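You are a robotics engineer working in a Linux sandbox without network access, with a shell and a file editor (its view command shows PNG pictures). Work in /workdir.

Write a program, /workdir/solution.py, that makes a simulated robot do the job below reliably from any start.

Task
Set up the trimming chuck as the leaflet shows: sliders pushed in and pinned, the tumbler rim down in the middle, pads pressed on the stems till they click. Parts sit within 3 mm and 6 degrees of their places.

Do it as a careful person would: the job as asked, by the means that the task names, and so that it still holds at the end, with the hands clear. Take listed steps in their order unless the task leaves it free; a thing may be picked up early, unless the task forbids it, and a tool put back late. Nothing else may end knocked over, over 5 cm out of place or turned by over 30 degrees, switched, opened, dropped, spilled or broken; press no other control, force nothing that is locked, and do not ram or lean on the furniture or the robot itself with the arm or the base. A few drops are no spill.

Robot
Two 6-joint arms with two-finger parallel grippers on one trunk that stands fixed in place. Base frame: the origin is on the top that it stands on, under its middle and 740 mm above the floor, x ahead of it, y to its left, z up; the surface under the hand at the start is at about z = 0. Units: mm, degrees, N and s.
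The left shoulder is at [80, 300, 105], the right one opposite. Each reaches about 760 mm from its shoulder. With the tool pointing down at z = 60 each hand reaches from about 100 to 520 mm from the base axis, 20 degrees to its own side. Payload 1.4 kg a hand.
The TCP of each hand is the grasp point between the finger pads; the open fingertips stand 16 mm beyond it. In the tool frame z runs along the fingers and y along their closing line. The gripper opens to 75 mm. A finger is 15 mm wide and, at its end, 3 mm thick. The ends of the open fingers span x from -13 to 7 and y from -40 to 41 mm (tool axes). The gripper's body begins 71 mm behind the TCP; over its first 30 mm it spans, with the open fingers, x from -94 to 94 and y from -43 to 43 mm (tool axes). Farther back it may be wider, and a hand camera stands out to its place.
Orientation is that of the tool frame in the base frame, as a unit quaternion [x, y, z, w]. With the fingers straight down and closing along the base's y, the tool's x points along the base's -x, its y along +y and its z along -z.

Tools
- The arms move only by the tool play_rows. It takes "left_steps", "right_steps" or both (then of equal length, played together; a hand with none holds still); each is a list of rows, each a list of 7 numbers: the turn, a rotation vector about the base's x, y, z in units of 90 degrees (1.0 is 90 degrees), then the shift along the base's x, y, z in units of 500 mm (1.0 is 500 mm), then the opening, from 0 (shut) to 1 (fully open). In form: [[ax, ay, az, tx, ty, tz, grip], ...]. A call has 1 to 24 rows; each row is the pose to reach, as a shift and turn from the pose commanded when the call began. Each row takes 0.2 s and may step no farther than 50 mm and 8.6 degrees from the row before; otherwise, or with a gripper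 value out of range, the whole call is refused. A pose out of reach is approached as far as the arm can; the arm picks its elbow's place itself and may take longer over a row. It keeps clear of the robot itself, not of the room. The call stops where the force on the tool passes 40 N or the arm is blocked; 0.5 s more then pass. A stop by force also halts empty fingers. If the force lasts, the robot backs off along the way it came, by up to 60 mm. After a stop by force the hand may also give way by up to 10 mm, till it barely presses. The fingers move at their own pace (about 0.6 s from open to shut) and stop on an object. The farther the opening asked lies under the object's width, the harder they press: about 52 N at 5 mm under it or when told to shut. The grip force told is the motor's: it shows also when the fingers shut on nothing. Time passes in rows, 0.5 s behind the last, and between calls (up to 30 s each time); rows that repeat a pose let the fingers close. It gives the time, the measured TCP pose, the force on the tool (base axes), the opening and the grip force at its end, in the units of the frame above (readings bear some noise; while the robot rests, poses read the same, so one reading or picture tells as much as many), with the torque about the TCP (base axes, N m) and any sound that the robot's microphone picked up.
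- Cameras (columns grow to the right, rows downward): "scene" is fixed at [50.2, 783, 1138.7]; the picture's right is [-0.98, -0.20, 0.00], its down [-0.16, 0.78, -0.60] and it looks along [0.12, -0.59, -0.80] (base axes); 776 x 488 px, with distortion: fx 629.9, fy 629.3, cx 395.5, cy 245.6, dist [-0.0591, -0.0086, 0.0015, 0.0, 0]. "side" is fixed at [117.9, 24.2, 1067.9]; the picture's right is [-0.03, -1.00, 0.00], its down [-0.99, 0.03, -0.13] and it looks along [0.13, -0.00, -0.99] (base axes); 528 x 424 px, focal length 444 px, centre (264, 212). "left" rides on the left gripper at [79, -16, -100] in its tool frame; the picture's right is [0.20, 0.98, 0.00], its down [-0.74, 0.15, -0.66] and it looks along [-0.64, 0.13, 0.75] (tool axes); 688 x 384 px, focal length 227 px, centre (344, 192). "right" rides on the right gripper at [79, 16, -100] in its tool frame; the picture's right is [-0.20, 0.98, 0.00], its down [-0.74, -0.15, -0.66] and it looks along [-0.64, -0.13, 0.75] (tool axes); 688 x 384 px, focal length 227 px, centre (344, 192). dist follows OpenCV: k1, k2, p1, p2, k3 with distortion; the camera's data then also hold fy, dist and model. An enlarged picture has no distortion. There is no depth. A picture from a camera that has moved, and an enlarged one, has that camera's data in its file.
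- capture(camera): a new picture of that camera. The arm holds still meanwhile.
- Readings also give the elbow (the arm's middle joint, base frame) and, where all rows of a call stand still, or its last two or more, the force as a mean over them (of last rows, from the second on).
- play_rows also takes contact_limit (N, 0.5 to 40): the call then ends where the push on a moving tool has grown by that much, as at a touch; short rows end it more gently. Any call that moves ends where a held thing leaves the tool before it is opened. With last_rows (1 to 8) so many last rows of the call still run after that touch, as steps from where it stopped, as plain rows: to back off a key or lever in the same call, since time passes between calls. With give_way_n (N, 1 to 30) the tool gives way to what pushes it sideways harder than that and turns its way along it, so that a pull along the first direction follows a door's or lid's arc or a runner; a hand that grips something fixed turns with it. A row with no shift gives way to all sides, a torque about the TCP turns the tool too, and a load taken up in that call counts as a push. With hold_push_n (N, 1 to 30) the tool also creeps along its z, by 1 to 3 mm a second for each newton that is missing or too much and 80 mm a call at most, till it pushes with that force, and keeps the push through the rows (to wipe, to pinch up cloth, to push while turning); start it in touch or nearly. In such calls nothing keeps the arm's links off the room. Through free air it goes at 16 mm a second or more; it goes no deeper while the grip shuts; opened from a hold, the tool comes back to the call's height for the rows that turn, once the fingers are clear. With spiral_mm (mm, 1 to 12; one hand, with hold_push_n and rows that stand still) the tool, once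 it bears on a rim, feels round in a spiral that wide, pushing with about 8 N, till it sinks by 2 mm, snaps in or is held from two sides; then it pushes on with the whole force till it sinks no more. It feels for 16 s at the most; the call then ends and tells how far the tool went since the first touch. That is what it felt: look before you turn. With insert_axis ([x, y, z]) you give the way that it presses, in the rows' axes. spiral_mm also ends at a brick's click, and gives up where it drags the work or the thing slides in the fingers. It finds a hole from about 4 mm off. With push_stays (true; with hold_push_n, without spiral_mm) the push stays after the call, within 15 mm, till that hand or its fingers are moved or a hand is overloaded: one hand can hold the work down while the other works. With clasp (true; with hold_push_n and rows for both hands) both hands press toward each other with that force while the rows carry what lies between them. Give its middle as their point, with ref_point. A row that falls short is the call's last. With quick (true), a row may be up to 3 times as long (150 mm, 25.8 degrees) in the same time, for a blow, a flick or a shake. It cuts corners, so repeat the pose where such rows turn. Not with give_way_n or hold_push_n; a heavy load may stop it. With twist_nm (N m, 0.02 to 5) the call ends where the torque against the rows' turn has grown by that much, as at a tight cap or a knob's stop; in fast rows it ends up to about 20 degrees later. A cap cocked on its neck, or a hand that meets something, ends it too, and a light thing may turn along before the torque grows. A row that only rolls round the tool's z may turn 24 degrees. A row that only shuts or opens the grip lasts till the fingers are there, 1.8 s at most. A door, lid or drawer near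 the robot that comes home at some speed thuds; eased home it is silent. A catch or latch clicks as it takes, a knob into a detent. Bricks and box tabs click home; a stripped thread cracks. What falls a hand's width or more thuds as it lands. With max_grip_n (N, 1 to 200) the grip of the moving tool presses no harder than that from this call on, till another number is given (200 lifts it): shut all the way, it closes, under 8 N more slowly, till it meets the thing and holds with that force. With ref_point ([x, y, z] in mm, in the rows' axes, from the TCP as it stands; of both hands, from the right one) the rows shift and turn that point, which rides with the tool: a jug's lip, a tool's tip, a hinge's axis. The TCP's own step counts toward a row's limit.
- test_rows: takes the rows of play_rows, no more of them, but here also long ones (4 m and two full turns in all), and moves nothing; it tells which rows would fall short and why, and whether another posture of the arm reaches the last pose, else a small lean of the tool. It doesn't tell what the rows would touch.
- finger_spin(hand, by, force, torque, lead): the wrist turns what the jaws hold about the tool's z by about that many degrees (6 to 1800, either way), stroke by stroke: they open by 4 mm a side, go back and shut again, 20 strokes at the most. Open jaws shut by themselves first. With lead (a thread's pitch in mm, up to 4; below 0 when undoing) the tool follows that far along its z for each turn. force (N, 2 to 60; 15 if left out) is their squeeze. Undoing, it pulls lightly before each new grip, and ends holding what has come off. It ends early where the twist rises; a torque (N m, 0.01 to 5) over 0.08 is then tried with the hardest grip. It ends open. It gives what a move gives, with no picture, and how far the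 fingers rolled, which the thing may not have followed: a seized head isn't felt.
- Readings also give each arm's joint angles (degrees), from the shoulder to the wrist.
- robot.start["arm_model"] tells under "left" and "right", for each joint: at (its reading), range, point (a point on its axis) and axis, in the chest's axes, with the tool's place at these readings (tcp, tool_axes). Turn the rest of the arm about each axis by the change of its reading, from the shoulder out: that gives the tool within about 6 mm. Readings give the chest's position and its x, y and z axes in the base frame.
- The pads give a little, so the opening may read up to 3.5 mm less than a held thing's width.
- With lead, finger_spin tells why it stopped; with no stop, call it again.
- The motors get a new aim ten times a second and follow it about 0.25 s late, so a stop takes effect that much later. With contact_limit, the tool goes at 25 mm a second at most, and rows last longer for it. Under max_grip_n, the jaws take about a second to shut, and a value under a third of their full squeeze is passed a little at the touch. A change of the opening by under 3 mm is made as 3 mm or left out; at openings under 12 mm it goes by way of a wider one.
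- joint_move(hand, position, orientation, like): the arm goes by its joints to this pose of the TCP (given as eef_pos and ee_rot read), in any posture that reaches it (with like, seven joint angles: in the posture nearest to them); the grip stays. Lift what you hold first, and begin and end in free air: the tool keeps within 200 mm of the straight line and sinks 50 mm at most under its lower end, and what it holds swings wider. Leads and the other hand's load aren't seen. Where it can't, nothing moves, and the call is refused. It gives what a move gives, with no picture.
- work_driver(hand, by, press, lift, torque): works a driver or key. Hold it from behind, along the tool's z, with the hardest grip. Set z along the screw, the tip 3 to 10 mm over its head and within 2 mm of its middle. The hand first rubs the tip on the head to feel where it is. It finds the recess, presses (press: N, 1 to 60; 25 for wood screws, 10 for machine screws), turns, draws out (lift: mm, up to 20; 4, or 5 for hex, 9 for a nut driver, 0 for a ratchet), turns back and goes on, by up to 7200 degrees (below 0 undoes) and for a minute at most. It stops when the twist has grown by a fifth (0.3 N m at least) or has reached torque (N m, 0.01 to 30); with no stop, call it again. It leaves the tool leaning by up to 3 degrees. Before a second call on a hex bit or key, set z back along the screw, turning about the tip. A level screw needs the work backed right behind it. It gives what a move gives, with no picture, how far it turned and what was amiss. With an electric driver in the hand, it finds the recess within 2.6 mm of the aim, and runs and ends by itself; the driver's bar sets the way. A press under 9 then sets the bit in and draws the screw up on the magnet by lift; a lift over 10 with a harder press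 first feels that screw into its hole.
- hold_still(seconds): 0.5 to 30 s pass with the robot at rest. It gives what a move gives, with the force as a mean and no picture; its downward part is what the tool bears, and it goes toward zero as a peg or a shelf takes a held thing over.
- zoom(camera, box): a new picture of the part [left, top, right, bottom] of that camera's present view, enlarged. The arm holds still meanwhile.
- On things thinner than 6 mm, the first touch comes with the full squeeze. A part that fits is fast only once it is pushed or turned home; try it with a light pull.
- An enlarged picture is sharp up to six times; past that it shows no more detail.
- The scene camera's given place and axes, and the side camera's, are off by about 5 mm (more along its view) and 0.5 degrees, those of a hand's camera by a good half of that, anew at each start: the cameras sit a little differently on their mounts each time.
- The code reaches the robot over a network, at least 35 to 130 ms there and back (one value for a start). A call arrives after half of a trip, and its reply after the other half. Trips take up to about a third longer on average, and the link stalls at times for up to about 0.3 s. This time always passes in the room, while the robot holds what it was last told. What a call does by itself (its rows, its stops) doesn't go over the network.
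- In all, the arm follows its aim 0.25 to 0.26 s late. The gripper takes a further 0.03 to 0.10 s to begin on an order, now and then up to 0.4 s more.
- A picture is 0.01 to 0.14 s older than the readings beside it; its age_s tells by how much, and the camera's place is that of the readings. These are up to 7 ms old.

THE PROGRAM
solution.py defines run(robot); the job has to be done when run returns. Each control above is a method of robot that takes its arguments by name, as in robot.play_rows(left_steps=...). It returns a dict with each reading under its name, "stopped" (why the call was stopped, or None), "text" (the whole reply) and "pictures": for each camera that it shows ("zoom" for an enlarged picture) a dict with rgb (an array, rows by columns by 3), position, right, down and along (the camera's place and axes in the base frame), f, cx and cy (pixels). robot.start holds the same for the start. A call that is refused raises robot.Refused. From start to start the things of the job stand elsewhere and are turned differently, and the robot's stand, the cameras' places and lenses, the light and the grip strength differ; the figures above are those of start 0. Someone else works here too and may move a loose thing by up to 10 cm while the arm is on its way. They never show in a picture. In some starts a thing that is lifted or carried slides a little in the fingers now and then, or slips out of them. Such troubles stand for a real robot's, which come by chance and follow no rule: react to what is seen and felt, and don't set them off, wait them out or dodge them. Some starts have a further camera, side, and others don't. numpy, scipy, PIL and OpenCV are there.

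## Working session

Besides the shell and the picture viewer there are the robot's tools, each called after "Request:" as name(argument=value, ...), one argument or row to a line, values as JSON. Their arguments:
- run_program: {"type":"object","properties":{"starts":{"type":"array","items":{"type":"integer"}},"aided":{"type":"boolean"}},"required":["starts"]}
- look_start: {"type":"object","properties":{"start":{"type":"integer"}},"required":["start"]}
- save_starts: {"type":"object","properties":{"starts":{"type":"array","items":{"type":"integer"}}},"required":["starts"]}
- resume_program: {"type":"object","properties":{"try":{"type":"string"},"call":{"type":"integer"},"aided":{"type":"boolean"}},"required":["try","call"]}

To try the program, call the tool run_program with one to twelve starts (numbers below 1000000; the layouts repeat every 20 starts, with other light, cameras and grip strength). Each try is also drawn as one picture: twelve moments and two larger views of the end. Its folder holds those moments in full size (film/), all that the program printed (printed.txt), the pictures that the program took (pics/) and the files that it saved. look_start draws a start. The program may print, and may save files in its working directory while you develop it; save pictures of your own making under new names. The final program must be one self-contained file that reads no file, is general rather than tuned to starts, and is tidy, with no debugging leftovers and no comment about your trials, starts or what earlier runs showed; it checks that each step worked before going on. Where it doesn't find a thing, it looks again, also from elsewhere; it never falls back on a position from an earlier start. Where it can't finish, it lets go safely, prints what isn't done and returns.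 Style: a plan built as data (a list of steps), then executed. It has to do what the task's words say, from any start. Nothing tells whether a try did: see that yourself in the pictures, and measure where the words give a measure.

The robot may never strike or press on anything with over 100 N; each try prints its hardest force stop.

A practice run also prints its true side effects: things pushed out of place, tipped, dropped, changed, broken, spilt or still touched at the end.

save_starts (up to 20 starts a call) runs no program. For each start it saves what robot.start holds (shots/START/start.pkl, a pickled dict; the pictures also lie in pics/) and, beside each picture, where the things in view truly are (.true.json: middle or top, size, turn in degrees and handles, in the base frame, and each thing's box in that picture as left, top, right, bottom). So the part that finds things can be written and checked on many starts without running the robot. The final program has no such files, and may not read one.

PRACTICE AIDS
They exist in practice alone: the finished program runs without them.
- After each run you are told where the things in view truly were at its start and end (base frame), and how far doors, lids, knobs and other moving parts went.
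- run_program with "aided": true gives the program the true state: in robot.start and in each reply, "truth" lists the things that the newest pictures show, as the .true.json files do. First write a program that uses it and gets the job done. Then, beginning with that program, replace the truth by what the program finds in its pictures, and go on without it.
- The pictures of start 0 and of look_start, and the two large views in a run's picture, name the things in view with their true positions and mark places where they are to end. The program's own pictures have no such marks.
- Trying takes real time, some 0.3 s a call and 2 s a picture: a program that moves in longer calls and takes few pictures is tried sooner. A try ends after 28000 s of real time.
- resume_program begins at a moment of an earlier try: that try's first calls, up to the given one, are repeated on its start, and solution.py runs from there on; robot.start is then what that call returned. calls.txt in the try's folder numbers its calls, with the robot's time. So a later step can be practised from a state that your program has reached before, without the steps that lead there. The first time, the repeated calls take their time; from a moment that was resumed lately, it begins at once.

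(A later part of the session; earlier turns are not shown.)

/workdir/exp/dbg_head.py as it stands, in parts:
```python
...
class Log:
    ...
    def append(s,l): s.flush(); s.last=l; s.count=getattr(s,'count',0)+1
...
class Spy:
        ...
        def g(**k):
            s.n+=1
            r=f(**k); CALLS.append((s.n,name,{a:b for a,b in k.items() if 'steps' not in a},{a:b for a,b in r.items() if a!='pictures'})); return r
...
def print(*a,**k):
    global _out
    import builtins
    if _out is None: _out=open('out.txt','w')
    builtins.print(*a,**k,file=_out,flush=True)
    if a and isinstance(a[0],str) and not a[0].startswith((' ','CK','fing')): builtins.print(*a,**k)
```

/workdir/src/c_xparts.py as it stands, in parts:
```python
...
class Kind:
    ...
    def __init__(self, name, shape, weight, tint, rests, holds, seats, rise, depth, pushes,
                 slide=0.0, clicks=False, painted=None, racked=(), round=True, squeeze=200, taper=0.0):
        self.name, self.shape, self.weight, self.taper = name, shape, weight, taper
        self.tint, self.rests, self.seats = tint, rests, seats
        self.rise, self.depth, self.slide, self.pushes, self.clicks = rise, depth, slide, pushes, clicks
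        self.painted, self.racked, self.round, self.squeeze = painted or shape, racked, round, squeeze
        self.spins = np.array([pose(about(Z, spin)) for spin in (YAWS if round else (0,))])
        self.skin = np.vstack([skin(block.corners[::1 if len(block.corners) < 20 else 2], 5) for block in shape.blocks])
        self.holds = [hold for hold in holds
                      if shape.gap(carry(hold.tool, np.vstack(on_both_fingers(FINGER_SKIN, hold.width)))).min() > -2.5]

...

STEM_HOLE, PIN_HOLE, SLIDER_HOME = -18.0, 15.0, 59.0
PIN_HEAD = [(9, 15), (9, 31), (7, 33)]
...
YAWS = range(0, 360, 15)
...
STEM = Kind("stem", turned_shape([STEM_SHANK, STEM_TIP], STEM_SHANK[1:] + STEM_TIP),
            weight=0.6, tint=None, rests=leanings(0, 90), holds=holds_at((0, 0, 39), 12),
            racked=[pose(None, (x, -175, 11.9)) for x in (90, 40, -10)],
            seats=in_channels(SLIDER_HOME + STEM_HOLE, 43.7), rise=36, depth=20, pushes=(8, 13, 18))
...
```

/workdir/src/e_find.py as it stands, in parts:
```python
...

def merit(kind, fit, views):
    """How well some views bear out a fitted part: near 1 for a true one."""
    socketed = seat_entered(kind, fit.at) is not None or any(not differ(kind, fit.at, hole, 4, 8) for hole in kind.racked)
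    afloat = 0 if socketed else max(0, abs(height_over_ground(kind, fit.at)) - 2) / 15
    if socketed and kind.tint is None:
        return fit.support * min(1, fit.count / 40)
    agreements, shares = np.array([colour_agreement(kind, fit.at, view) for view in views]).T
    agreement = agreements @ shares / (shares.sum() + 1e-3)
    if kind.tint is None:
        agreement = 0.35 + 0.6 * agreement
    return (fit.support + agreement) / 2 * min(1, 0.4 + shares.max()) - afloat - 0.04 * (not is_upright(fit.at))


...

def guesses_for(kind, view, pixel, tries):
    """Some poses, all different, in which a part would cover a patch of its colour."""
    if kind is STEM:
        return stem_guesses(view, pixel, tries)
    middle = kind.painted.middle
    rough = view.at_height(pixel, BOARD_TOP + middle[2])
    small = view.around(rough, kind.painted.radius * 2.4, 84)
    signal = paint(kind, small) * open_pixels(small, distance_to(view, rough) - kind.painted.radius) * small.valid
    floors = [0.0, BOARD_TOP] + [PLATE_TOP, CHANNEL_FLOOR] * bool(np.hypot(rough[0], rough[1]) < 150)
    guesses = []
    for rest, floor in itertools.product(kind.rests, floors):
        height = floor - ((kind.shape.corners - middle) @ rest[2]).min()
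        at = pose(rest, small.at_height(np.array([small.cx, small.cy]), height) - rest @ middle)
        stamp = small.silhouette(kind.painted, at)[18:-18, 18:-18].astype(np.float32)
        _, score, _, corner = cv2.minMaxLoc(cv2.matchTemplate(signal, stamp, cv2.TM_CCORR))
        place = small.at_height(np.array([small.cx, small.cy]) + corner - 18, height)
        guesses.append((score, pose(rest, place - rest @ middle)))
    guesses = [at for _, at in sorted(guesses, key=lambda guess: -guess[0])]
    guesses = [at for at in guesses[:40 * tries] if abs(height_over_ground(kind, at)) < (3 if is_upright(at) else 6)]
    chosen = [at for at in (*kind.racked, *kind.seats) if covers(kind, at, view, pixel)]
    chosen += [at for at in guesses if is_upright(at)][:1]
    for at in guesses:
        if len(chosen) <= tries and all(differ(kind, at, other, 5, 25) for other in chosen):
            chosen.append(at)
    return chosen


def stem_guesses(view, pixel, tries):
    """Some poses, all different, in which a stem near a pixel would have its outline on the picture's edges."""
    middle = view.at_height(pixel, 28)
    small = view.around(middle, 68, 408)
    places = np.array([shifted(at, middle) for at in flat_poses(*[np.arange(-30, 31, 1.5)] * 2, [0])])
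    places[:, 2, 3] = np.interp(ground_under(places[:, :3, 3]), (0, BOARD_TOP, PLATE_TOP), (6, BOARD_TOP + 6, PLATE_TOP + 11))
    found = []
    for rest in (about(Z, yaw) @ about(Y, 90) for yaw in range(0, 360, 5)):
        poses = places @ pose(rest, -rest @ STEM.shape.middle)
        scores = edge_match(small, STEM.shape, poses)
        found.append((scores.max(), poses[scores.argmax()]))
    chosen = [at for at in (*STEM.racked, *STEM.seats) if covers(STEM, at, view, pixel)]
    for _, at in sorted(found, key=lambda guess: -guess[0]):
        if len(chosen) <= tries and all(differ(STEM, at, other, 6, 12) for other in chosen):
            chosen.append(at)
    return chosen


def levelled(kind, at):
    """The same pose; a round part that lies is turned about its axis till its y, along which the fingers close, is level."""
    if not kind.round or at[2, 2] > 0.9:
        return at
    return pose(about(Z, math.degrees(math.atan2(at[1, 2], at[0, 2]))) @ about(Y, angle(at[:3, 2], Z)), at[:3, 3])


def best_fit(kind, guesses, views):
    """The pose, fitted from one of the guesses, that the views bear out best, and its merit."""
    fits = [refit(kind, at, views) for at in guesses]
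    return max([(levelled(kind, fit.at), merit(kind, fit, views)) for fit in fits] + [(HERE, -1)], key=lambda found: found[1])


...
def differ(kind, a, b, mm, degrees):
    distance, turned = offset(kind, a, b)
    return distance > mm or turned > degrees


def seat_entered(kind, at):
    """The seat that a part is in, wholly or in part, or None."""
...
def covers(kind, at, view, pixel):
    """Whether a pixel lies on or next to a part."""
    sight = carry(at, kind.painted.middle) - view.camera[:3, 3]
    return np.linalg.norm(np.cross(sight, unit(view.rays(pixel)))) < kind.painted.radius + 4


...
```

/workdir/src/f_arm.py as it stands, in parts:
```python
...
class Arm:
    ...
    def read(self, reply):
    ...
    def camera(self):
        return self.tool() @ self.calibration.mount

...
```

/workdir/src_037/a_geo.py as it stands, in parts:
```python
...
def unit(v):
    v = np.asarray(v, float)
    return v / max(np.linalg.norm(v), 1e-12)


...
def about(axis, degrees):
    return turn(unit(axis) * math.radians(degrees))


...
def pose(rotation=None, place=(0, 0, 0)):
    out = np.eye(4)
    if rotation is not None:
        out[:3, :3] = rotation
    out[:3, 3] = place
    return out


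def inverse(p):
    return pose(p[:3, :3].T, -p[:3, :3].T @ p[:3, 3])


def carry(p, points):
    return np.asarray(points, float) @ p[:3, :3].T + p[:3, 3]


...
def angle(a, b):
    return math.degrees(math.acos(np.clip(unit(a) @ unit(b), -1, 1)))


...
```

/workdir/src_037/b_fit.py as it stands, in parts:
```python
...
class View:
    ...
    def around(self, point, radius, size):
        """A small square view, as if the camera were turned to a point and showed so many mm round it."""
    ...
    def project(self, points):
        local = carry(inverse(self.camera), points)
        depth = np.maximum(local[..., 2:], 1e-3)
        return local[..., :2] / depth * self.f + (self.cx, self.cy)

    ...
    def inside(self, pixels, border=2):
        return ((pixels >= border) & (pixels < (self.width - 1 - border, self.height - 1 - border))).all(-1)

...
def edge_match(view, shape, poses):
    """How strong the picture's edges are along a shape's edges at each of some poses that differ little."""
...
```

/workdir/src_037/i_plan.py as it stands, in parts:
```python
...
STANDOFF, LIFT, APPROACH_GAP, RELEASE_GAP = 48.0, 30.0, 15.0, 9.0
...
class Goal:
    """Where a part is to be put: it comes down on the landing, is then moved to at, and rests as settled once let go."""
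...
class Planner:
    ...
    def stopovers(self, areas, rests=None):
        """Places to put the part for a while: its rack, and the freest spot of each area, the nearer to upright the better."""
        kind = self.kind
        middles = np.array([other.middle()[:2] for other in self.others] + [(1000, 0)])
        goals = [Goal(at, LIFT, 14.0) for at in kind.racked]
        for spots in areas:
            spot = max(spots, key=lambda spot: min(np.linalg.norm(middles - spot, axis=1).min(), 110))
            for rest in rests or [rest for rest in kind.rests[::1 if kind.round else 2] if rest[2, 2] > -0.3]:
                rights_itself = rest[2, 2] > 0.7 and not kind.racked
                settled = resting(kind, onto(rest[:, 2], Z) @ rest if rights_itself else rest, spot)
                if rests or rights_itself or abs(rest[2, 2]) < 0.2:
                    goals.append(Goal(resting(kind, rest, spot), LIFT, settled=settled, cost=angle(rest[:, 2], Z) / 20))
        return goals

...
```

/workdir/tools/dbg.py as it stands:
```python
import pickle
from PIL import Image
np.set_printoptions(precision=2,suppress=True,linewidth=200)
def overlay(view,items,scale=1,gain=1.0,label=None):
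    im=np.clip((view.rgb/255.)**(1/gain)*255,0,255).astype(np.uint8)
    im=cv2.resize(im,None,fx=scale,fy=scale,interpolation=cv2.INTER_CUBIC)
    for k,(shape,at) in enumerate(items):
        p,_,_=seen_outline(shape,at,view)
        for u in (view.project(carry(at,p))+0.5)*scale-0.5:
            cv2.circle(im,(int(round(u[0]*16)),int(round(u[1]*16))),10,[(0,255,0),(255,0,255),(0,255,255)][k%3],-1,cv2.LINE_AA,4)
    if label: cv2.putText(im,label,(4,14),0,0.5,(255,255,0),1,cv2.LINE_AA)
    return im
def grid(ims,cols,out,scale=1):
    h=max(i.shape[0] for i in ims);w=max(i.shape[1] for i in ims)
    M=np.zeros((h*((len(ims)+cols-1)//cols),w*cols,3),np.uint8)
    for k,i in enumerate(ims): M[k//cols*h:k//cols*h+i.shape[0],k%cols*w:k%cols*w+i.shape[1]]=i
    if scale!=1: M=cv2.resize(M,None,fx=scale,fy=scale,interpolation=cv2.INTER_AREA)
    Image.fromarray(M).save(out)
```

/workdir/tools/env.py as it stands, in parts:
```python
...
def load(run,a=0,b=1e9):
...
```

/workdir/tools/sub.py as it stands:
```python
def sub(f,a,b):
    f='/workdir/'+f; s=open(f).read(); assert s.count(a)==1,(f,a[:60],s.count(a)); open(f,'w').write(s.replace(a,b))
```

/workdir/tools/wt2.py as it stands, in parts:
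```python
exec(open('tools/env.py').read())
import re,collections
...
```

Request:
run_program(
  starts=[0,1,2,4,13,15],
)

```text
start 0: the program ran to its end; ended at 2208 s after 1177 calls; force stops 0; side effects: none; picture: runs/040_start0/film.png
truly, at the start (base frame, mm): jaw slider middle [448.0, 225.0, 26.0], turned 0.0 degrees; locking pin middle [445.0, 315.0, 30.0], turned -90.0 degrees; jaw stem middle [445.0, -125.0, 42.0], turned -90.0 degrees; jaw slider middle [373.0, 228.0, 26.0], turned 76.0 degrees; locking pin middle [390.0, 315.0, 30.0], turned -90.0 degrees; jaw stem middle [395.0, -125.0, 42.0], turned -90.0 degrees; jaw slider middle [301.0, 224.0, 26.0], turned 36.0 degrees; locking pin middle [335.0, 315.0, 30.0], turned -90.0 degrees; jaw stem middle [345.0, -125.0, 42.0], turned -90.0 degrees; upturned tumbler middle [170.0, -149.0, 43.0], turned 125.0 degrees; jaw pad middle [475.0, -270.0, 17.0], turned 10.0 degrees; jaw pad middle [442.0, -187.0, 22.0], turned 79.0 degrees; jaw pad middle [257.0, -178.0, 22.0], turned -103.0 degrees; chuck plate middle [355.0, 50.0, 28.0], turned -90.0 degrees; chuck board middle [355.0, 50.0, 14.0], turned -90.0 degrees; chuck leaflet middle [629.0, 72.0, 133.0], turned -85.0 degrees
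truly, at the end (base frame, mm): jaw slider middle [325.0, -1.0, 50.0], turned -120.0 degrees; locking pin middle [429.0, 50.0, 46.0], turned -91.0 degrees; jaw stem middle [438.0, -132.0, 46.0], turned -97.0 degrees; jaw slider middle [325.0, 101.0, 50.0], turned 120.0 degrees; locking pin middle [318.0, 114.0, 46.0], turned -120.0 degrees; jaw stem middle [334.0, 85.0, 74.0], turned -60.0 degrees; jaw slider middle [414.0, 50.0, 50.0], turned 0.0 degrees; locking pin middle [318.0, -14.0, 46.0], turned 139.0 degrees; jaw stem middle [334.0, 15.0, 74.0], turned -75.0 degrees; upturned tumbler middle [170.0, -149.0, 43.0], turned 125.0 degrees; jaw pad middle [475.0, -270.0, 17.0], turned 10.0 degrees; jaw pad middle [442.0, -187.0, 22.0], turned 79.0 degrees; jaw pad middle [257.0, -178.0, 22.0], turned -103.0 degrees; orange t-shirt middle [364.0, 632.0, 32.0], its own corners (two of the hem, then the upper outer ends) [[359.0, 711.0, 1.0], [369.0, 639.0, 1.0], [266.0, 582.0, 1.0], [441.0, 687.0, 1.0]], the middle of its top edge [342.0, 548.0, 5.0], 21% lying open; chuck plate middle [355.0, 50.0, 28.0], turned -90.0 degrees; chuck board middle [355.0, 50.0, 14.0], turned -90.0 degrees
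DROP slider [-53.77 173.64  43.51]
Trouble with 'push slider 2 in': the left arm was stopped: the thing left the tool
The slider has slipped out of the left hand.
DROP pin [ 34.15 263.6   53.06]
Trouble with 'pin slider 3': the left arm was stopped: the thing left the tool
The pin has slipped out of the left hand.
DROP stem [  90.27 -171.98   63.57]
Trouble with 'set stem 3 in its slider': the right arm was stopped: the thing left the tool
The stem has slipped out of the right hand.
Trouble with 'set stem 3 in its slider': a stem is nowhere to be seen
Trouble with 'set stem 3 in its slider': a stem is nowhere to be seen
Not done: set stem 3 in its slider; set the tumbler rim down in the middle; press pad 1 on till it clicks; press pad 2 on till it clicks; press pad 3 on till it clicks; check the chuck

start 1: the program ran to its end; ended at 771 s after 507 calls; force stops 0; side effects: none; picture: runs/040_start1/film.png
truly, at the start (base frame, mm): jaw slider middle [488.0, 234.0, 26.0], turned -165.0 degrees; locking pin middle [445.0, 315.0, 30.0], turned -90.0 degrees; jaw stem middle [445.0, -125.0, 42.0], turned -90.0 degrees; jaw slider middle [360.0, 225.0, 26.0], turned 0.0 degrees; locking pin middle [390.0, 315.0, 30.0], turned -90.0 degrees; jaw stem middle [395.0, -125.0, 42.0], turned -90.0 degrees; jaw slider middle [244.0, 226.0, 26.0], turned 11.0 degrees; locking pin middle [335.0, 315.0, 30.0], turned -90.0 degrees; jaw stem middle [345.0, -125.0, 42.0], turned -90.0 degrees; upturned tumbler middle [175.0, -100.0, 43.0], turned 138.0 degrees; jaw pad middle [478.0, -255.0, 22.0], turned -180.0 degrees; jaw pad middle [315.0, -259.0, 22.0], turned -73.0 degrees; jaw pad middle [314.0, -205.0, 22.0], turned 90.0 degrees; chuck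 plate middle [355.0, 50.0, 28.0], turned -90.0 degrees; chuck board middle [355.0, 50.0, 14.0], turned -90.0 degrees; chuck leaflet middle [637.0, 82.0, 133.0], turned -91.0 degrees
truly, at the end (base frame, mm): jaw slider middle [325.0, 101.0, 50.0], turned 120.0 degrees; locking pin middle [318.0, 114.0, 46.0], turned -114.0 degrees; jaw stem middle [396.0, 50.0, 74.0], turned -45.0 degrees; jaw slider middle [414.0, 50.0, 50.0], turned 0.0 degrees; locking pin middle [318.0, -14.0, 46.0], turned -179.0 degrees; jaw stem middle [334.0, 85.0, 74.0], turned -24.0 degrees; jaw slider middle [326.0, -1.0, 50.0], turned -120.0 degrees; locking pin middle [429.0, 50.0, 46.0], turned -59.0 degrees; jaw stem middle [334.0, 14.0, 74.0], turned -75.0 degrees; upturned tumbler middle [354.0, 49.0, 71.0], turned 138.0 degrees; jaw pad middle [334.0, 14.0, 102.0], turned -127.0 degrees; jaw pad middle [334.0, 85.0, 102.0], turned -49.0 degrees; jaw pad middle [396.0, 50.0, 102.0], turned 62.0 degrees; orange t-shirt middle [364.0, 632.0, 32.0], its own corners (two of the hem, then the upper outer ends) [[359.0, 711.0, 1.0], [369.0, 639.0, 1.0], [266.0, 582.0, 1.0], [441.0, 687.0, 1.0]], the middle of its top edge [342.0, 548.0, 5.0], 21% lying open; chuck plate middle [355.0, 50.0, 28.0], turned -90.0 degrees; chuck board middle [355.0, 50.0, 14.0], turned -90.0 degrees
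DROP slider [133.61 184.7   37.33]
Trouble with 'push slider 3 in': the left arm was stopped: the thing left the tool
The slider has slipped out of the left hand.
DROP pin [-21.14 266.27  59.22]
Trouble with 'pin slider 1': the left arm was stopped: the thing left the tool
The pin has slipped out of the left hand.
DROP stem [  41.79 -175.68   73.89]
Trouble with 'set stem 2 in its slider': the right arm was stopped: the thing left the tool
The stem has slipped out of the right hand.
DROP tumbler [-178.64 -152.2    52.99]
Trouble with 'set the tumbler rim down in the middle': the left arm was stopped: the thing left the tool
The tumbler has slipped out of the left hand.
DROP pad [ -87.52 -272.47   42.11]
Trouble with 'press pad 2 on till it clicks': the right arm was stopped: the thing left the tool
The pad has slipped out of the right hand.
The chuck is set up.

start 2: the program ran to its end; ended at 781 s after 500 calls; force stops 0; side effects: none; picture: runs/040_start2/film.png
truly, at the start (base frame, mm): jaw slider middle [448.0, 225.0, 26.0], turned 0.0 degrees; locking pin middle [488.0, 301.0, 29.0], turned -27.0 degrees; jaw stem middle [445.0, -125.0, 42.0], turned -90.0 degrees; jaw slider middle [360.0, 225.0, 26.0], turned 0.0 degrees; locking pin middle [390.0, 315.0, 30.0], turned -90.0 degrees; jaw stem middle [395.0, -125.0, 42.0], turned -90.0 degrees; jaw slider middle [272.0, 225.0, 26.0], turned 0.0 degrees; locking pin middle [335.0, 315.0, 30.0], turned -90.0 degrees; jaw stem middle [345.0, -125.0, 42.0], turned -90.0 degrees; upturned tumbler middle [260.0, -140.0, 55.0], turned -90.0 degrees; jaw pad middle [406.0, -192.0, 22.0], turned -161.0 degrees; jaw pad middle [341.0, -272.0, 16.0], turned 88.0 degrees; jaw pad middle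 [314.0, -205.0, 22.0], turned 90.0 degrees; chuck plate middle [355.0, 50.0, 28.0], turned -90.0 degrees; chuck board middle [355.0, 50.0, 14.0], turned -90.0 degrees; chuck leaflet middle [626.0, 85.0, 133.0], turned -86.0 degrees
truly, at the end (base frame, mm): jaw slider middle [414.0, 50.0, 50.0], turned 0.0 degrees; locking pin middle [318.0, 114.0, 46.0], turned -65.0 degrees; jaw stem middle [334.0, 85.0, 74.0], turned -30.0 degrees; jaw slider middle [326.0, -1.0, 50.0], turned -120.0 degrees; locking pin middle [429.0, 50.0, 46.0], turned -65.0 degrees; jaw stem middle [335.0, 14.0, 74.0], turned -75.0 degrees; jaw slider middle [325.0, 101.0, 50.0], turned 120.0 degrees; locking pin middle [318.0, -14.0, 46.0], turned -178.0 degrees; jaw stem middle [396.0, 50.0, 74.0], turned -64.0 degrees; upturned tumbler middle [354.0, 49.0, 71.0], turned -94.0 degrees; jaw pad middle [335.0, 14.0, 102.0], turned -132.0 degrees; jaw pad middle [396.0, 50.0, 102.0], turned -167.0 degrees; jaw pad middle [334.0, 85.0, 102.0], turned 105.0 degrees; orange t-shirt middle [364.0, 632.0, 32.0], its own corners (two of the hem, then the upper outer ends) [[359.0, 711.0, 1.0], [369.0, 639.0, 1.0], [266.0, 582.0, 1.0], [441.0, 687.0, 1.0]], the middle of its top edge [342.0, 548.0, 5.0], 21% lying open; chuck plate middle [355.0, 50.0, 28.0], turned -90.0 degrees; chuck board middle [355.0, 50.0, 14.0], turned -90.0 degrees
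DROP slider [-82.89 176.1   55.85]
Trouble with 'push slider 3 in': the left arm was stopped: the thing left the tool
The slider has slipped out of the left hand.
DROP pin [-20.68 265.05  53.16]
Trouble with 'pin slider 1': the left arm was stopped: the thing left the tool
The pin has slipped out of the left hand.
DROP stem [  -9.9  -174.44   73.7 ]
Trouble with 'set stem 2 in its slider': the right arm was stopped: the thing left the tool
The stem has slipped out of the right hand.
DROP tumbler [ -94.83 -190.72   79.77]
Trouble with 'set the tumbler rim down in the middle': the left arm was stopped: the thing left the tool
The tumbler has slipped out of the left hand.
DROP pad [ -40.67 -254.95   51.91]
Trouble with 'press pad 1 on till it clicks': the right arm was stopped: the thing left the tool
The pad has slipped out of the right hand.
The chuck is set up.

start 4: the program ran to its end; ended at 761 s after 520 calls; force stops 0; side effects: none; picture: runs/040_start4/film.png
truly, at the start (base frame, mm): jaw slider middle [453.0, 232.0, 26.0], turned 111.0 degrees; locking pin middle [445.0, 315.0, 30.0], turned -90.0 degrees; jaw stem middle [445.0, -125.0, 42.0], turned -90.0 degrees; jaw slider middle [368.0, 262.0, 26.0], turned 76.0 degrees; locking pin middle [390.0, 315.0, 30.0], turned -90.0 degrees; jaw stem middle [395.0, -125.0, 42.0], turned -90.0 degrees; jaw slider middle [219.0, 242.0, 26.0], turned 126.0 degrees; locking pin middle [335.0, 315.0, 30.0], turned -90.0 degrees; jaw stem middle [345.0, -125.0, 42.0], turned -90.0 degrees; upturned tumbler middle [182.0, -137.0, 43.0], turned 89.0 degrees; jaw pad middle [450.0, -205.0, 22.0], turned 90.0 degrees; jaw pad middle [493.0, -271.0, 17.0], turned -155.0 degrees; jaw pad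 middle [310.0, -236.0, 22.0], turned 14.0 degrees; chuck plate middle [355.0, 50.0, 28.0], turned -90.0 degrees; chuck leaflet middle [638.0, 164.0, 133.0], turned -91.0 degrees; chuck board middle [355.0, 50.0, 14.0], turned -90.0 degrees
truly, at the end (base frame, mm): jaw slider middle [325.0, 101.0, 50.0], turned 120.0 degrees; locking pin middle [318.0, 114.0, 46.0], turned -156.0 degrees; jaw stem middle [395.0, 50.0, 74.0], turned -42.0 degrees; jaw slider middle [414.0, 50.0, 50.0], turned 1.0 degrees; locking pin middle [429.0, 50.0, 46.0], turned -70.0 degrees; jaw stem middle [334.0, 85.0, 74.0], turned -60.0 degrees; jaw slider middle [325.0, -2.0, 50.0], turned -120.0 degrees; locking pin middle [318.0, -14.0, 46.0], turned 178.0 degrees; jaw stem middle [334.0, 14.0, 74.0], turned -75.0 degrees; upturned tumbler middle [355.0, 50.0, 71.0], turned 93.0 degrees; jaw pad middle [334.0, 14.0, 102.0], turned 154.0 degrees; jaw pad middle [395.0, 50.0, 102.0], turned -61.0 degrees; jaw pad middle [334.0, 85.0, 102.0], turned 73.0 degrees; orange t-shirt middle [364.0, 632.0, 32.0], its own corners (two of the hem, then the upper outer ends) [[359.0, 711.0, 1.0], [369.0, 639.0, 1.0], [266.0, 582.0, 1.0], [441.0, 687.0, 1.0]], the middle of its top edge [342.0, 548.0, 5.0], 21% lying open; chuck plate middle [355.0, 50.0, 28.0], turned -90.0 degrees; chuck board middle [355.0, 50.0, 14.0], turned -90.0 degrees
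DROP slider [-134.09  192.47   53.61]
Trouble with 'push slider 1 in': the left arm was stopped: the thing left the tool
The slider has slipped out of the left hand.
DROP pin [-19.49 265.68  58.56]
Trouble with 'pin slider 1': the left arm was stopped: the thing left the tool
The pin has slipped out of the left hand.
DROP stem [  91.   -173.69   57.05]
Trouble with 'set stem 3 in its slider': the right arm was stopped: the thing left the tool
The stem has slipped out of the right hand.
DROP tumbler [-169.79 -188.95   60.31]
Trouble with 'set the tumbler rim down in the middle': the left arm was stopped: the thing left the tool
The tumbler has slipped out of the left hand.
DROP pad [ -43.34 -286.5    46.11]
Trouble with 'press pad 1 on till it clicks': the right arm was stopped: the thing left the tool
The pad has slipped out of the right hand.
The chuck is set up.

start 13: the program ran to its end; ended at 727 s after 485 calls; force stops 0; side effects: none; picture: runs/040_start13/film.png
truly, at the start (base frame, mm): jaw slider middle [398.0, 225.0, 26.0], turned 0.0 degrees; locking pin middle [395.0, 315.0, 30.0], turned -90.0 degrees; jaw stem middle [395.0, -125.0, 42.0], turned -90.0 degrees; jaw slider middle [305.0, 205.0, 26.0], turned -165.0 degrees; locking pin middle [340.0, 315.0, 30.0], turned -90.0 degrees; jaw stem middle [345.0, -125.0, 42.0], turned -90.0 degrees; jaw slider middle [138.0, 230.0, 14.0], turned 84.0 degrees; locking pin middle [285.0, 315.0, 30.0], turned -90.0 degrees; jaw stem middle [295.0, -125.0, 42.0], turned -90.0 degrees; upturned tumbler middle [210.0, -140.0, 55.0], turned -90.0 degrees; jaw pad middle [442.0, -236.0, 22.0], turned 19.0 degrees; jaw pad middle [332.0, -205.0, 22.0], turned 90.0 degrees; jaw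 pad middle [264.0, -205.0, 22.0], turned 90.0 degrees; chuck plate middle [305.0, 50.0, 28.0], turned -90.0 degrees; chuck board middle [305.0, 50.0, 14.0], turned -90.0 degrees; chuck leaflet middle [589.0, 34.0, 133.0], turned -89.0 degrees
truly, at the end (base frame, mm): jaw slider middle [364.0, 50.0, 50.0], turned 0.0 degrees; locking pin middle [268.0, 114.0, 46.0], turned -119.0 degrees; jaw stem middle [284.0, 85.0, 74.0], turned -29.0 degrees; jaw slider middle [275.0, -2.0, 50.0], turned -120.0 degrees; locking pin middle [268.0, -14.0, 46.0], turned -179.0 degrees; jaw stem middle [284.0, 14.0, 74.0], turned -61.0 degrees; jaw slider middle [275.0, 101.0, 50.0], turned 120.0 degrees; locking pin middle [379.0, 50.0, 46.0], turned -91.0 degrees; jaw stem middle [346.0, 50.0, 74.0], turned -80.0 degrees; upturned tumbler middle [304.0, 49.0, 71.0], turned -88.0 degrees; jaw pad middle [284.0, 85.0, 102.0], turned 81.0 degrees; jaw pad middle [284.0, 14.0, 102.0], turned 119.0 degrees; jaw pad middle [346.0, 50.0, 102.0], turned 89.0 degrees; orange t-shirt middle [314.0, 632.0, 32.0], its own corners (two of the hem, then the upper outer ends) [[309.0, 711.0, 1.0], [319.0, 639.0, 1.0], [216.0, 582.0, 1.0], [391.0, 687.0, 1.0]], the middle of its top edge [292.0, 548.0, 5.0], 21% lying open; chuck plate middle [305.0, 50.0, 28.0], turned -90.0 degrees; chuck board middle [305.0, 50.0, 14.0], turned -90.0 degrees
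DROP slider [ -1.42 155.82  54.64]
Trouble with 'push slider 1 in': the left arm was stopped: the thing left the tool
The slider has slipped out of the left hand.
DROP pin [ 90.17 263.86  58.76]
Trouble with 'pin slider 3': the left arm was stopped: the thing left the tool
The pin has slipped out of the left hand.
DROP stem [  -9.63 -176.48   71.41]
Trouble with 'set stem 2 in its slider': the right arm was stopped: the thing left the tool
The stem has slipped out of the right hand.
DROP tumbler [ -94.34 -189.5    82.  ]
Trouble with 'set the tumbler rim down in the middle': the left arm was stopped: the thing left the tool
The tumbler has slipped out of the left hand.
DROP pad [  27.98 -257.59   44.92]
Trouble with 'press pad 1 on till it clicks': the right arm was stopped: the thing left the tool
The pad has slipped out of the right hand.
The chuck is set up.

start 15: the program ran to its end; ended at 741 s after 514 calls; force stops 0; side effects: none; picture: runs/040_start15/film.png
truly, at the start (base frame, mm): jaw slider middle [490.0, 204.0, 26.0], turned -5.0 degrees; locking pin middle [445.0, 265.0, 30.0], turned -90.0 degrees; jaw stem middle [445.0, -175.0, 42.0], turned -90.0 degrees; jaw slider middle [363.0, 204.0, 26.0], turned -105.0 degrees; locking pin middle [390.0, 265.0, 30.0], turned -90.0 degrees; jaw stem middle [395.0, -175.0, 42.0], turned -90.0 degrees; jaw slider middle [296.0, 173.0, 26.0], turned 16.0 degrees; locking pin middle [335.0, 265.0, 30.0], turned -90.0 degrees; jaw stem middle [345.0, -175.0, 42.0], turned -90.0 degrees; upturned tumbler middle [167.0, -172.0, 43.0], turned -133.0 degrees; jaw pad middle [450.0, -255.0, 22.0], turned 90.0 degrees; jaw pad middle [473.0, -306.0, 22.0], turned 174.0 degrees; jaw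 pad middle [314.0, -263.0, 22.0], turned 128.0 degrees; orange t-shirt middle [364.0, 582.0, 32.0], its own corners (two of the hem, then the upper outer ends) [[359.0, 661.0, 1.0], [369.0, 589.0, 1.0], [266.0, 532.0, 1.0], [441.0, 637.0, 1.0]], the middle of its top edge [342.0, 498.0, 5.0], 21% lying open; chuck plate middle [355.0, 0.0, 28.0], turned -90.0 degrees; chuck board middle [355.0, 0.0, 14.0], turned -90.0 degrees
truly, at the end (base frame, mm): jaw slider middle [414.0, 0.0, 50.0], turned 0.0 degrees; locking pin middle [318.0, 64.0, 46.0], turned -120.0 degrees; jaw stem middle [334.0, 36.0, 74.0], turned -44.0 degrees; jaw slider middle [325.0, 52.0, 50.0], turned 120.0 degrees; locking pin middle [318.0, -64.0, 46.0], turned -171.0 degrees; jaw stem middle [335.0, -35.0, 74.0], turned -61.0 degrees; jaw slider middle [325.0, -51.0, 50.0], turned -120.0 degrees; locking pin middle [429.0, 0.0, 46.0], turned -65.0 degrees; jaw stem middle [396.0, -1.0, 74.0], turned -78.0 degrees; upturned tumbler middle [354.0, -1.0, 71.0], turned -148.0 degrees; jaw pad middle [396.0, -1.0, 102.0], turned 88.0 degrees; jaw pad middle [335.0, -35.0, 102.0], turned -125.0 degrees; jaw pad middle [334.0, 36.0, 102.0], turned -104.0 degrees; orange t-shirt middle [364.0, 582.0, 32.0], its own corners (two of the hem, then the upper outer ends) [[359.0, 661.0, 1.0], [369.0, 589.0, 1.0], [266.0, 532.0, 1.0], [441.0, 637.0, 1.0]], the middle of its top edge [342.0, 498.0, 5.0], 21% lying open; chuck plate middle [355.0, 0.0, 28.0], turned -90.0 degrees; chuck board middle [355.0, 0.0, 14.0], turned -90.0 degrees
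DROP slider [  8.2  203.55  55.62]
Trouble with 'push slider 1 in': the left arm was stopped: the thing left the tool
The slider has slipped out of the left hand.
DROP pin [ 33.81 265.1   48.16]
Trouble with 'pin slider 1': the left arm was stopped: the thing left the tool
The pin has slipped out of the left hand.
DROP stem [ -10.75 -174.5    66.02]
Trouble with 'set stem 2 in its slider': the right arm was stopped: the thing left the tool
The stem has slipped out of the right hand.
DROP tumbler [-188.3  -166.88   83.17]
Trouble with 'set the tumbler rim down in the middle': the left arm was stopped: the thing left the tool
The tumbler has slipped out of the left hand.
DROP pad [  96.1  -256.39   41.65]
Trouble with 'press pad 2 on till it clicks': the right arm was stopped: the thing left the tool
The pad has slipped out of the right hand.
The chuck is set up.
```

```bash
cd /workdir; grep -n -A22 "DROP stem" runs/040_start0/out.txt | cut -c1-160; python - <<'EOF'
exec(open('tools/env.py').read())
lg=[l for l in load('040_start0',300,420) if 'views' in l]
tgt=np.array([83,-182,46.]); ims=[]
for l in lg:
    for v in l['views']:
        d=np.linalg.norm(v.camera[:3,3]-tgt)
        if d<260 and v.inside(v.project(tgt),25) and (carry(inverse(v.camera),tgt)[2]>0) and not any(p[4] for p in l['parts']):
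            ims.append((v.f/d,l['n'],v))
ims=[x for x in ims if x[1]>=int(os.environ.get('N',0))]
print([(round(a,1),b) for a,b,_ in ims])
out=[]
for s,n,v in sorted(sorted(ims,key=lambda x:-x[0])[:9],key=lambda x:x[1]):
    sm=v.around(tgt,55,400); im=cv2.cvtColor(np.clip(sm.rgb*1.3,0,255).astype(np.uint8),cv2.COLOR_RGB2BGR); cv2.putText(im,str(n),(5,20),0,.7,(0,255,0),2); out.append(im)
while len(out)<9: out.append(0*out[0])
cv2.imwrite('v/a.png',np.vstack([np.hstack(out[i:i+3]) for i in (0,3,6)]))
EOF
```

```text
179:DROP stem [  90.27 -171.98   63.57]
180-Trouble with 'set stem 3 in its slider': the right arm was stopped: the thing left the tool
181-The stem has slipped out of the right hand.
182-  search [  75. -175.   24.] right 337 ['stem']
183-   id stem new [-47.  33.  39.] tilt 89 merit 0.26 views 1
184-   id stem new [ 58. -16.  38.] tilt 96 merit 0.36 views 1
185-   id stem new [  96. -183.   18.] tilt 90 merit 0.19 views 1
186-   id stem new [ 83. -28.  38.] tilt 94 merit 0.29 views 1
187-  search [ 110. -140.   24.] right 324 ['stem']
188-   id stem new [ 49. -24.  38.] tilt 97 merit 0.32 views 1
189-   id stem new [  83. -185.   18.] tilt 94 merit 0.17 views 1
190-   id stem new [-21. -36.  74.] tilt 0 merit 0.55 views 1
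191-   id stem new [ 81. -27.  40.] tilt 93 merit 0.36 views 1
192-  search [ 145. -175.   24.] right 313 ['stem']
193-   id pad known [ 119. -319.   17.] tilt 39 merit 0.86 views 3
194-   id stem new [ 78. -24.  39.] tilt 90 merit 0.27 views 1
195-   id stem new [79. -9. 41.] tilt 94 merit 0.25 views 1
196-   id stem new [  76. -195.   18.] tilt 92 merit 0.20 views 1
197-  search [ -30. -210.   24.] right 307 ['stem']
198-   id pad known [ -98. -228.   22.] tilt 0 merit 0.72 views 3
199-   id stem new [ 76. -27.  40.] tilt 88 merit 0.40 views 1
200-   id stem new [-50.  35.  40.] tilt 86 merit 0.37 views 1
201-  search [ 75. -35.  24.] right 293 ['stem']
[(np.float64(1.6), 307), (np.float64(1.0), 309), (np.float64(5.0), 312), (np.float64(1.1), 315), (np.float64(3.7), 317), (np.float64(1.2), 321), (np.float64(3.0), 324), (np.float64(1.0), 330), (np.float64(2.0), 332), (np.float64(2.1), 333), (np.float64(0.9), 344), (np.float64(2.8), 345), (np.float64(3.9), 346), (np.float64(2.5), 362), (np.float64(1.0), 372), (np.float64(2.9), 373), (np.float64(1.0), 386), (np.float64(5.7), 388)]
```

View /workdir/v/a.png

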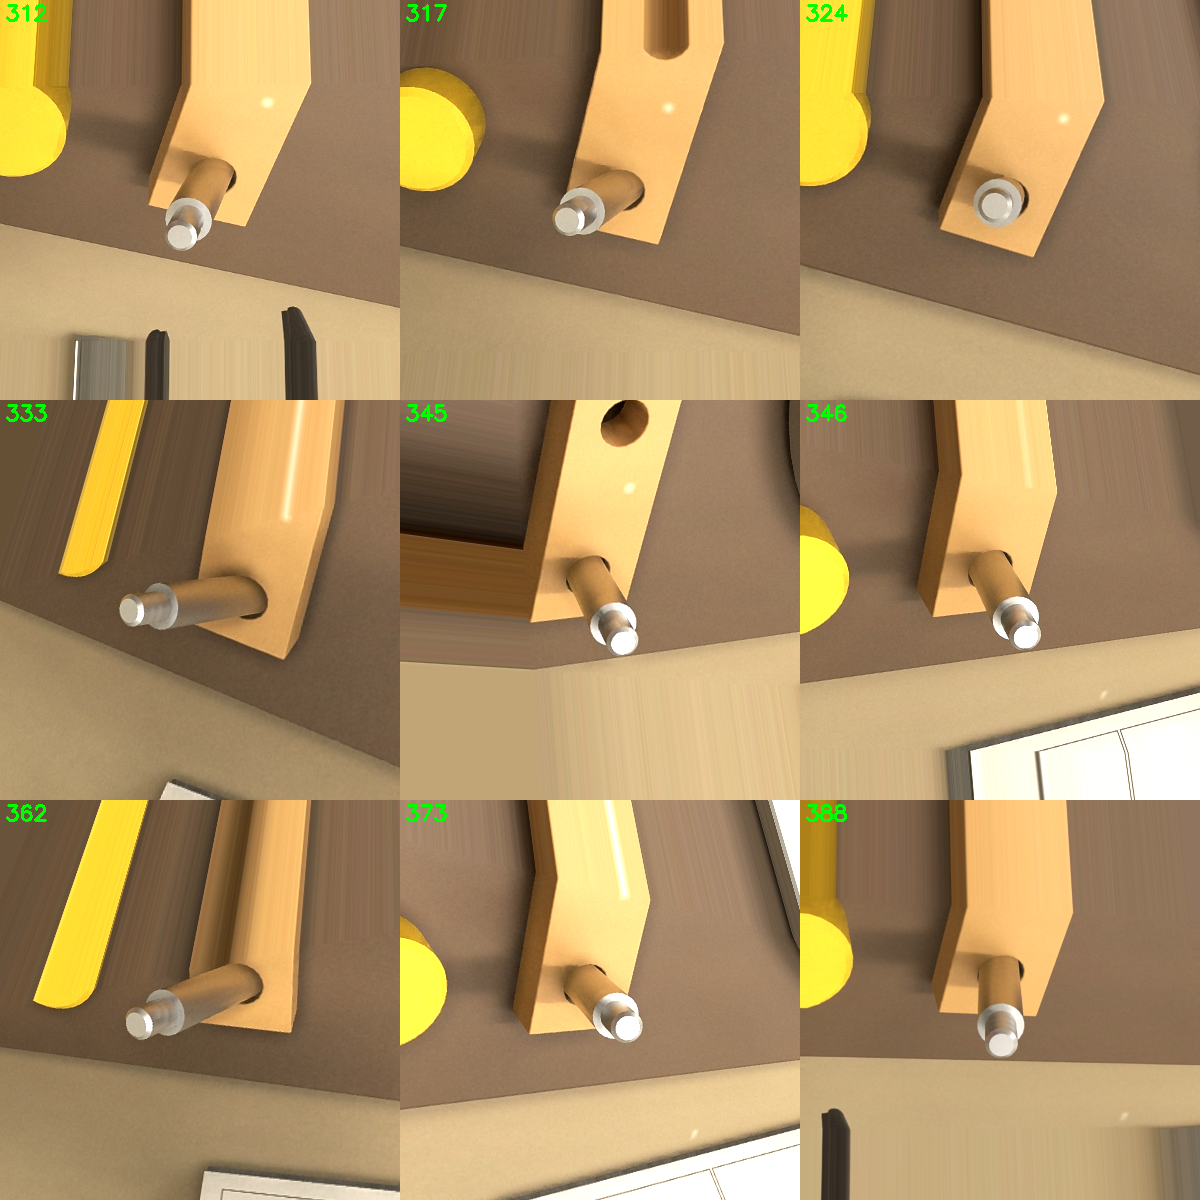

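```bash
cd /workdir && python - <<'EOF'
exec(open('/workdir/tools/sub.py').read())
sub('src/c_xparts.py','''        self.spins = np.array(''','''        self.holes = [(at, RACK_DEPTH) for at in racked] + [(at, depth) for at in seats if racked]
        self.spins = np.array(''')
sub('src/c_xparts.py','STEM_HOLE, PIN_HOLE, SLIDER_HOME = -18.0, 15.0, 59.0','STEM_HOLE, PIN_HOLE, SLIDER_HOME, RACK_DEPTH = -18.0, 15.0, 59.0, 14.0')
sub('src/i_plan.py','Goal(at, LIFT, 14.0)','Goal(at, LIFT, RACK_DEPTH)')
sub('src/e_find.py','''def merit(kind, fit, views):
    """How well some views bear out a fitted part: near 1 for a true one."""
    socketed = seat_entered(kind, fit.at) is not None or any(not differ(kind, fit.at, hole, 4, 8) for hole in kind.racked)
''','''def in_hole(kind, at):
    """Whether a part stands in a hole, or is stuck aslant in the mouth of one."""
    mouths = (carry(inverse(at), hole[:3, 3] + depth * Z) for hole, depth in kind.holes)
    return (any(not differ(kind, at, hole, 4, 8) for hole, _ in kind.holes)
            or 0.7 < at[2, 2] < 0.99 and any(math.hypot(x, y) < 3 and 0 < z < 14 for x, y, z in mouths))


def merit(kind, fit, views):
    """How well some views bear out a fitted part: near 1 for a true one."""
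    socketed = seat_entered(kind, fit.at) is not None or in_hole(kind, fit.at)
''')
sub('src/e_find.py','''    if kind is STEM:
        return stem_guesses(view, pixel, tries)
    middle = kind.painted.middle
''','''    guess = guesses_by_colour if kind.tint else stem_guesses
    return guess(kind, view, pixel, tries) + [stuck_guess(kind, view, hole[:3, 3] + depth * Z)
                                              for hole, depth in kind.holes if covers(kind, hole, view, pixel)]


def stuck_guess(kind, view, mouth):
    """The pose in which a part stuck aslant in a hole's mouth would best have its outline on the picture's edges."""
    small = view.around(mouth + 20 * Z, 45, 270)
    tilts = [about(Z, side) @ about(Y, tilt) for side in YAWS for tilt in (14, 21, 28, 36)]
    poses = [pose(tilt, mouth - sunk * tilt[:, 2]) for tilt in tilts for sunk in (4, 9)]
    return max(poses, key=lambda at: edge_match(small, kind.shape, [at])[0])


def guesses_by_colour(kind, view, pixel, tries):
    """Some poses, all different, in which a part would cover a patch of its colour."""
    middle = kind.painted.middle
''')
sub('src/e_find.py','''def guesses_for(kind, view, pixel, tries):
    """Some poses, all different, in which a part would cover a patch of its colour."""
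''','''def guesses_for(kind, view, pixel, tries):
    """Some poses that a part seen at a pixel may have."""
''')
sub('src/e_find.py','''def stem_guesses(view, pixel, tries):
    """Some poses, all different, in which a stem near a pixel would have its outline on the picture's edges."""''','''def guesses_by_outline(kind, view, pixel, tries):
    """Some poses, all different, in which a rod near a pixel would have its outline on the picture's edges."""''')
sub('src/e_find.py','else stem_guesses','else guesses_by_outline')
s=open('src/e_find.py').read()
a=s.index('def guesses_by_outline'); b=s.index('def levelled')
s=s[:a]+s[a:b].replace('STEM','kind')+s[b:]
open('src/e_find.py','w').write(s)
EOF
sed -n '/^def guesses_for/,/^def levelled/p' src/e_find.py
python - <<'EOF'
exec(open('/workdir/tools/env.py').read())
lg=[l for l in load('040_start0',310,700) if l['what']=='spot']
tgt=np.array([83,-182,46.])
for l in lg:
    v=l['views'][0]
    px=v.project(l['place'])
    if np.linalg.norm(np.cross(tgt-v.camera[:3,3],unit(l['place']-v.camera[:3,3])))<45:
        t=time.time(); g=guesses_for(STEM,v,px,6); at,sc=best_fit(STEM,g,[v])
        print(l['n'],carry(at,STEM.shape.middle).round(1),'tilt %.0f merit %.2f'%(angle(at[:3,2],Z),sc),'guess',carry(g[-1],STEM.shape.middle).round(),'%.1fs'%(time.time()-t))
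EOF
```

```text
def guesses_for(kind, view, pixel, tries):
    """Some poses that a part seen at a pixel may have."""
    guess = guesses_by_colour if kind.tint else guesses_by_outline
    return guess(kind, view, pixel, tries) + [stuck_guess(kind, view, hole[:3, 3] + depth * Z)
                                              for hole, depth in kind.holes if covers(kind, hole, view, pixel)]


def stuck_guess(kind, view, mouth):
    """The pose in which a part stuck aslant in a hole's mouth would best have its outline on the picture's edges."""
    small = view.around(mouth + 20 * Z, 45, 270)
    tilts = [about(Z, side) @ about(Y, tilt) for side in YAWS for tilt in (14, 21, 28, 36)]
    poses = [pose(tilt, mouth - sunk * tilt[:, 2]) for tilt in tilts for sunk in (4, 9)]
    return max(poses, key=lambda at: edge_match(small, kind.shape, [at])[0])


def guesses_by_colour(kind, view, pixel, tries):
    """Some poses, all different, in which a part would cover a patch of its colour."""
    middle = kind.painted.middle
    rough = view.at_height(pixel, BOARD_TOP + middle[2])
    small = view.around(rough, kind.painted.radius * 2.4, 84)
    signal = paint(kind, small) * open_pixels(small, distance_to(view, rough) - kind.painted.radius) * small.valid
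    floors = [0.0, BOARD_TOP] + [PLATE_TOP, CHANNEL_FLOOR] * bool(np.hypot(rough[0], rough[1]) < 150)
    guesses = []
    for rest, floor in itertools.product(kind.rests, floors):
        height = floor - ((kind.shape.corners - middle) @ rest[2]).min()
        at = pose(rest, small.at_height(np.array([small.cx, small.cy]), height) - rest @ middle)
        stamp = small.silhouette(kind.painted, at)[18:-18, 18:-18].astype(np.float32)
        _, score, _, corner = cv2.minMaxLoc(cv2.matchTemplate(signal, stamp, cv2.TM_CCORR))
        place = small.at_height(np.array([small.cx, small.cy]) + corner - 18, height)
        guesses.append((score, pose(rest, place - rest @ middle)))
    guesses = [at for _, at in sorted(guesses, key=lambda guess: -guess[0])]
    guesses = [at for at in guesses[:40 * tries] if abs(height_over_ground(kind, at)) < (3 if is_upright(at) else 6)]
    chosen = [at for at in (*kind.racked, *kind.seats) if covers(kind, at, view, pixel)]
    chosen += [at for at in guesses if is_upright(at)][:1]
    for at in guesses:
        if len(chosen) <= tries and all(differ(kind, at, other, 5, 25) for other in chosen):
            chosen.append(at)
    return chosen


def guesses_by_outline(kind, view, pixel, tries):
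    """Some poses, all different, in which a rod near a pixel would have its outline on the picture's edges."""
    middle = view.at_height(pixel, 28)
    small = view.around(middle, 68, 408)
    places = np.array([shifted(at, middle) for at in flat_poses(*[np.arange(-30, 31, 1.5)] * 2, [0])])
    places[:, 2, 3] = np.interp(ground_under(places[:, :3, 3]), (0, BOARD_TOP, PLATE_TOP), (6, BOARD_TOP + 6, PLATE_TOP + 11))
    found = []
    for rest in (about(Z, yaw) @ about(Y, 90) for yaw in range(0, 360, 5)):
        poses = places @ pose(rest, -rest @ kind.shape.middle)
        scores = edge_match(small, kind.shape, poses)
        found.append((scores.max(), poses[scores.argmax()]))
    chosen = [at for at in (*kind.racked, *kind.seats) if covers(kind, at, view, pixel)]
    for _, at in sorted(found, key=lambda guess: -guess[0]):
        if len(chosen) <= tries and all(differ(kind, at, other, 6, 12) for other in chosen):
            chosen.append(at)
    return chosen


def levelled(kind, at):
312 [  82.9 -182.1   45.1] tilt 23 merit 0.97 guess [  83. -182.   44.] 2.0s
317 [  79.8 -176.6   44.4] tilt 28 merit 0.55 guess [  80. -178.   44.] 1.8s
324 [  83.3 -179.8   43.5] tilt 28 merit 0.41 guess [  81. -180.   44.] 1.9s
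332 [  81.  -176.2   45.6] tilt 20 merit 0.33 guess [  83. -177.   46.] 1.9s
333 [ 107.3 -188.3   19.2] tilt 87 merit 0.17 guess [  78. -172.   43.] 1.6s
346 [ 127.8 -174.4   17.9] tilt 87 merit 0.29 guess [  83. -182.   44.] 2.0s
354 [  82.  -178.3   48.3] tilt 19 merit 0.76 guess [  81. -177.   50.] 2.1s
362 [  82.8 -181.9   44.9] tilt 23 merit 0.90 guess [  83. -182.   44.] 1.6s
373 [  81.9 -183.1   47.7] tilt 23 merit 0.96 guess [  81. -184.   49.] 2.1s
376 [  76.5 -176.1   46.5] tilt 35 merit 0.50 guess [  49. -177.   50.] 1.8s
388 [ 124.2 -188.2   18.3] tilt 96 merit 0.43 guess [  83. -182.   44.] 2.0s
394 [ 121.3 -177.5   19.5] tilt 97 merit 0.45 guess [  81. -180.   44.] 1.8s
409 [  81.8 -184.2   48. ] tilt 24 merit 0.93 guess [  43. -187.   43.] 1.9s
410 [  81.8 -184.2   47.8] tilt 24 merit 0.92 guess [  81. -184.   49.] 1.9s
411 [  81.7 -184.1   47.7] tilt 24 merit 0.93 guess [  81. -184.   49.] 1.9s
415 [  79.8 -181.3   48. ] tilt 24 merit 0.33 guess [  79. -181.   49.] 1.9s
423 [  84.  -181.5   45.5] tilt 23 merit 0.93 guess [  85. -180.   46.] 1.9s
434 [  84.  -182.3   45.3] tilt 23 merit 0.96 guess [  85. -184.   44.] 2.2s
443 [  80.8 -184.    48. ] tilt 24 merit 0.92 guess [  81. -184.   49.] 1.9s
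447 [  80.7 -178.5   44.7] tilt 26 merit 0.49 guess [  80. -178.   44.] 1.9s
457 [  81.  -176.2   50.2] tilt 19 merit 0.85 guess [  81. -175.   50.] 2.0s
485 [  87.  -189.8   48.1] tilt 38 merit 0.74 guess [  48. -170.   50.] 2.1s
504 [ 106.5 -161.7   16.3] tilt 95 merit 0.12 guess [  82. -180.   50.] 1.7s
619 [ 106.1 -195.6   18.7] tilt 95 merit 0.30 guess [  86. -182.   46.] 2.2s
625 [  80.2 -186.    18.1] tilt 95 merit 0.15 guess [  79. -181.   43.] 2.1s
629 [  80.2 -173.5   43.8] tilt 28 merit 0.58 guess [  80. -175.   44.] 2.1s
639 [  87.7 -176.3   41.9] tilt 0 merit 0.16 guess [  85. -184.   44.] 2.0s
642 [ 123.7 -191.6   18.4] tilt 93 merit 0.37 guess [  82. -180.   50.] 2.1s
655 [  82.7 -181.8   45.7] tilt 23 merit 0.97 guess [  85. -180.   46.] 2.1s
658 [  81.3 -179.2   43.9] tilt 28 merit 0.63 guess [  80. -178.   44.] 1.7s
670 [ 117.6 -218.2   20.4] tilt 92 merit 0.51 guess [  81. -177.   50.] 1.6s
685 [  83.2 -181.4   45.4] tilt 23 merit 0.93 guess [  83. -182.   44.] 1.6s
```

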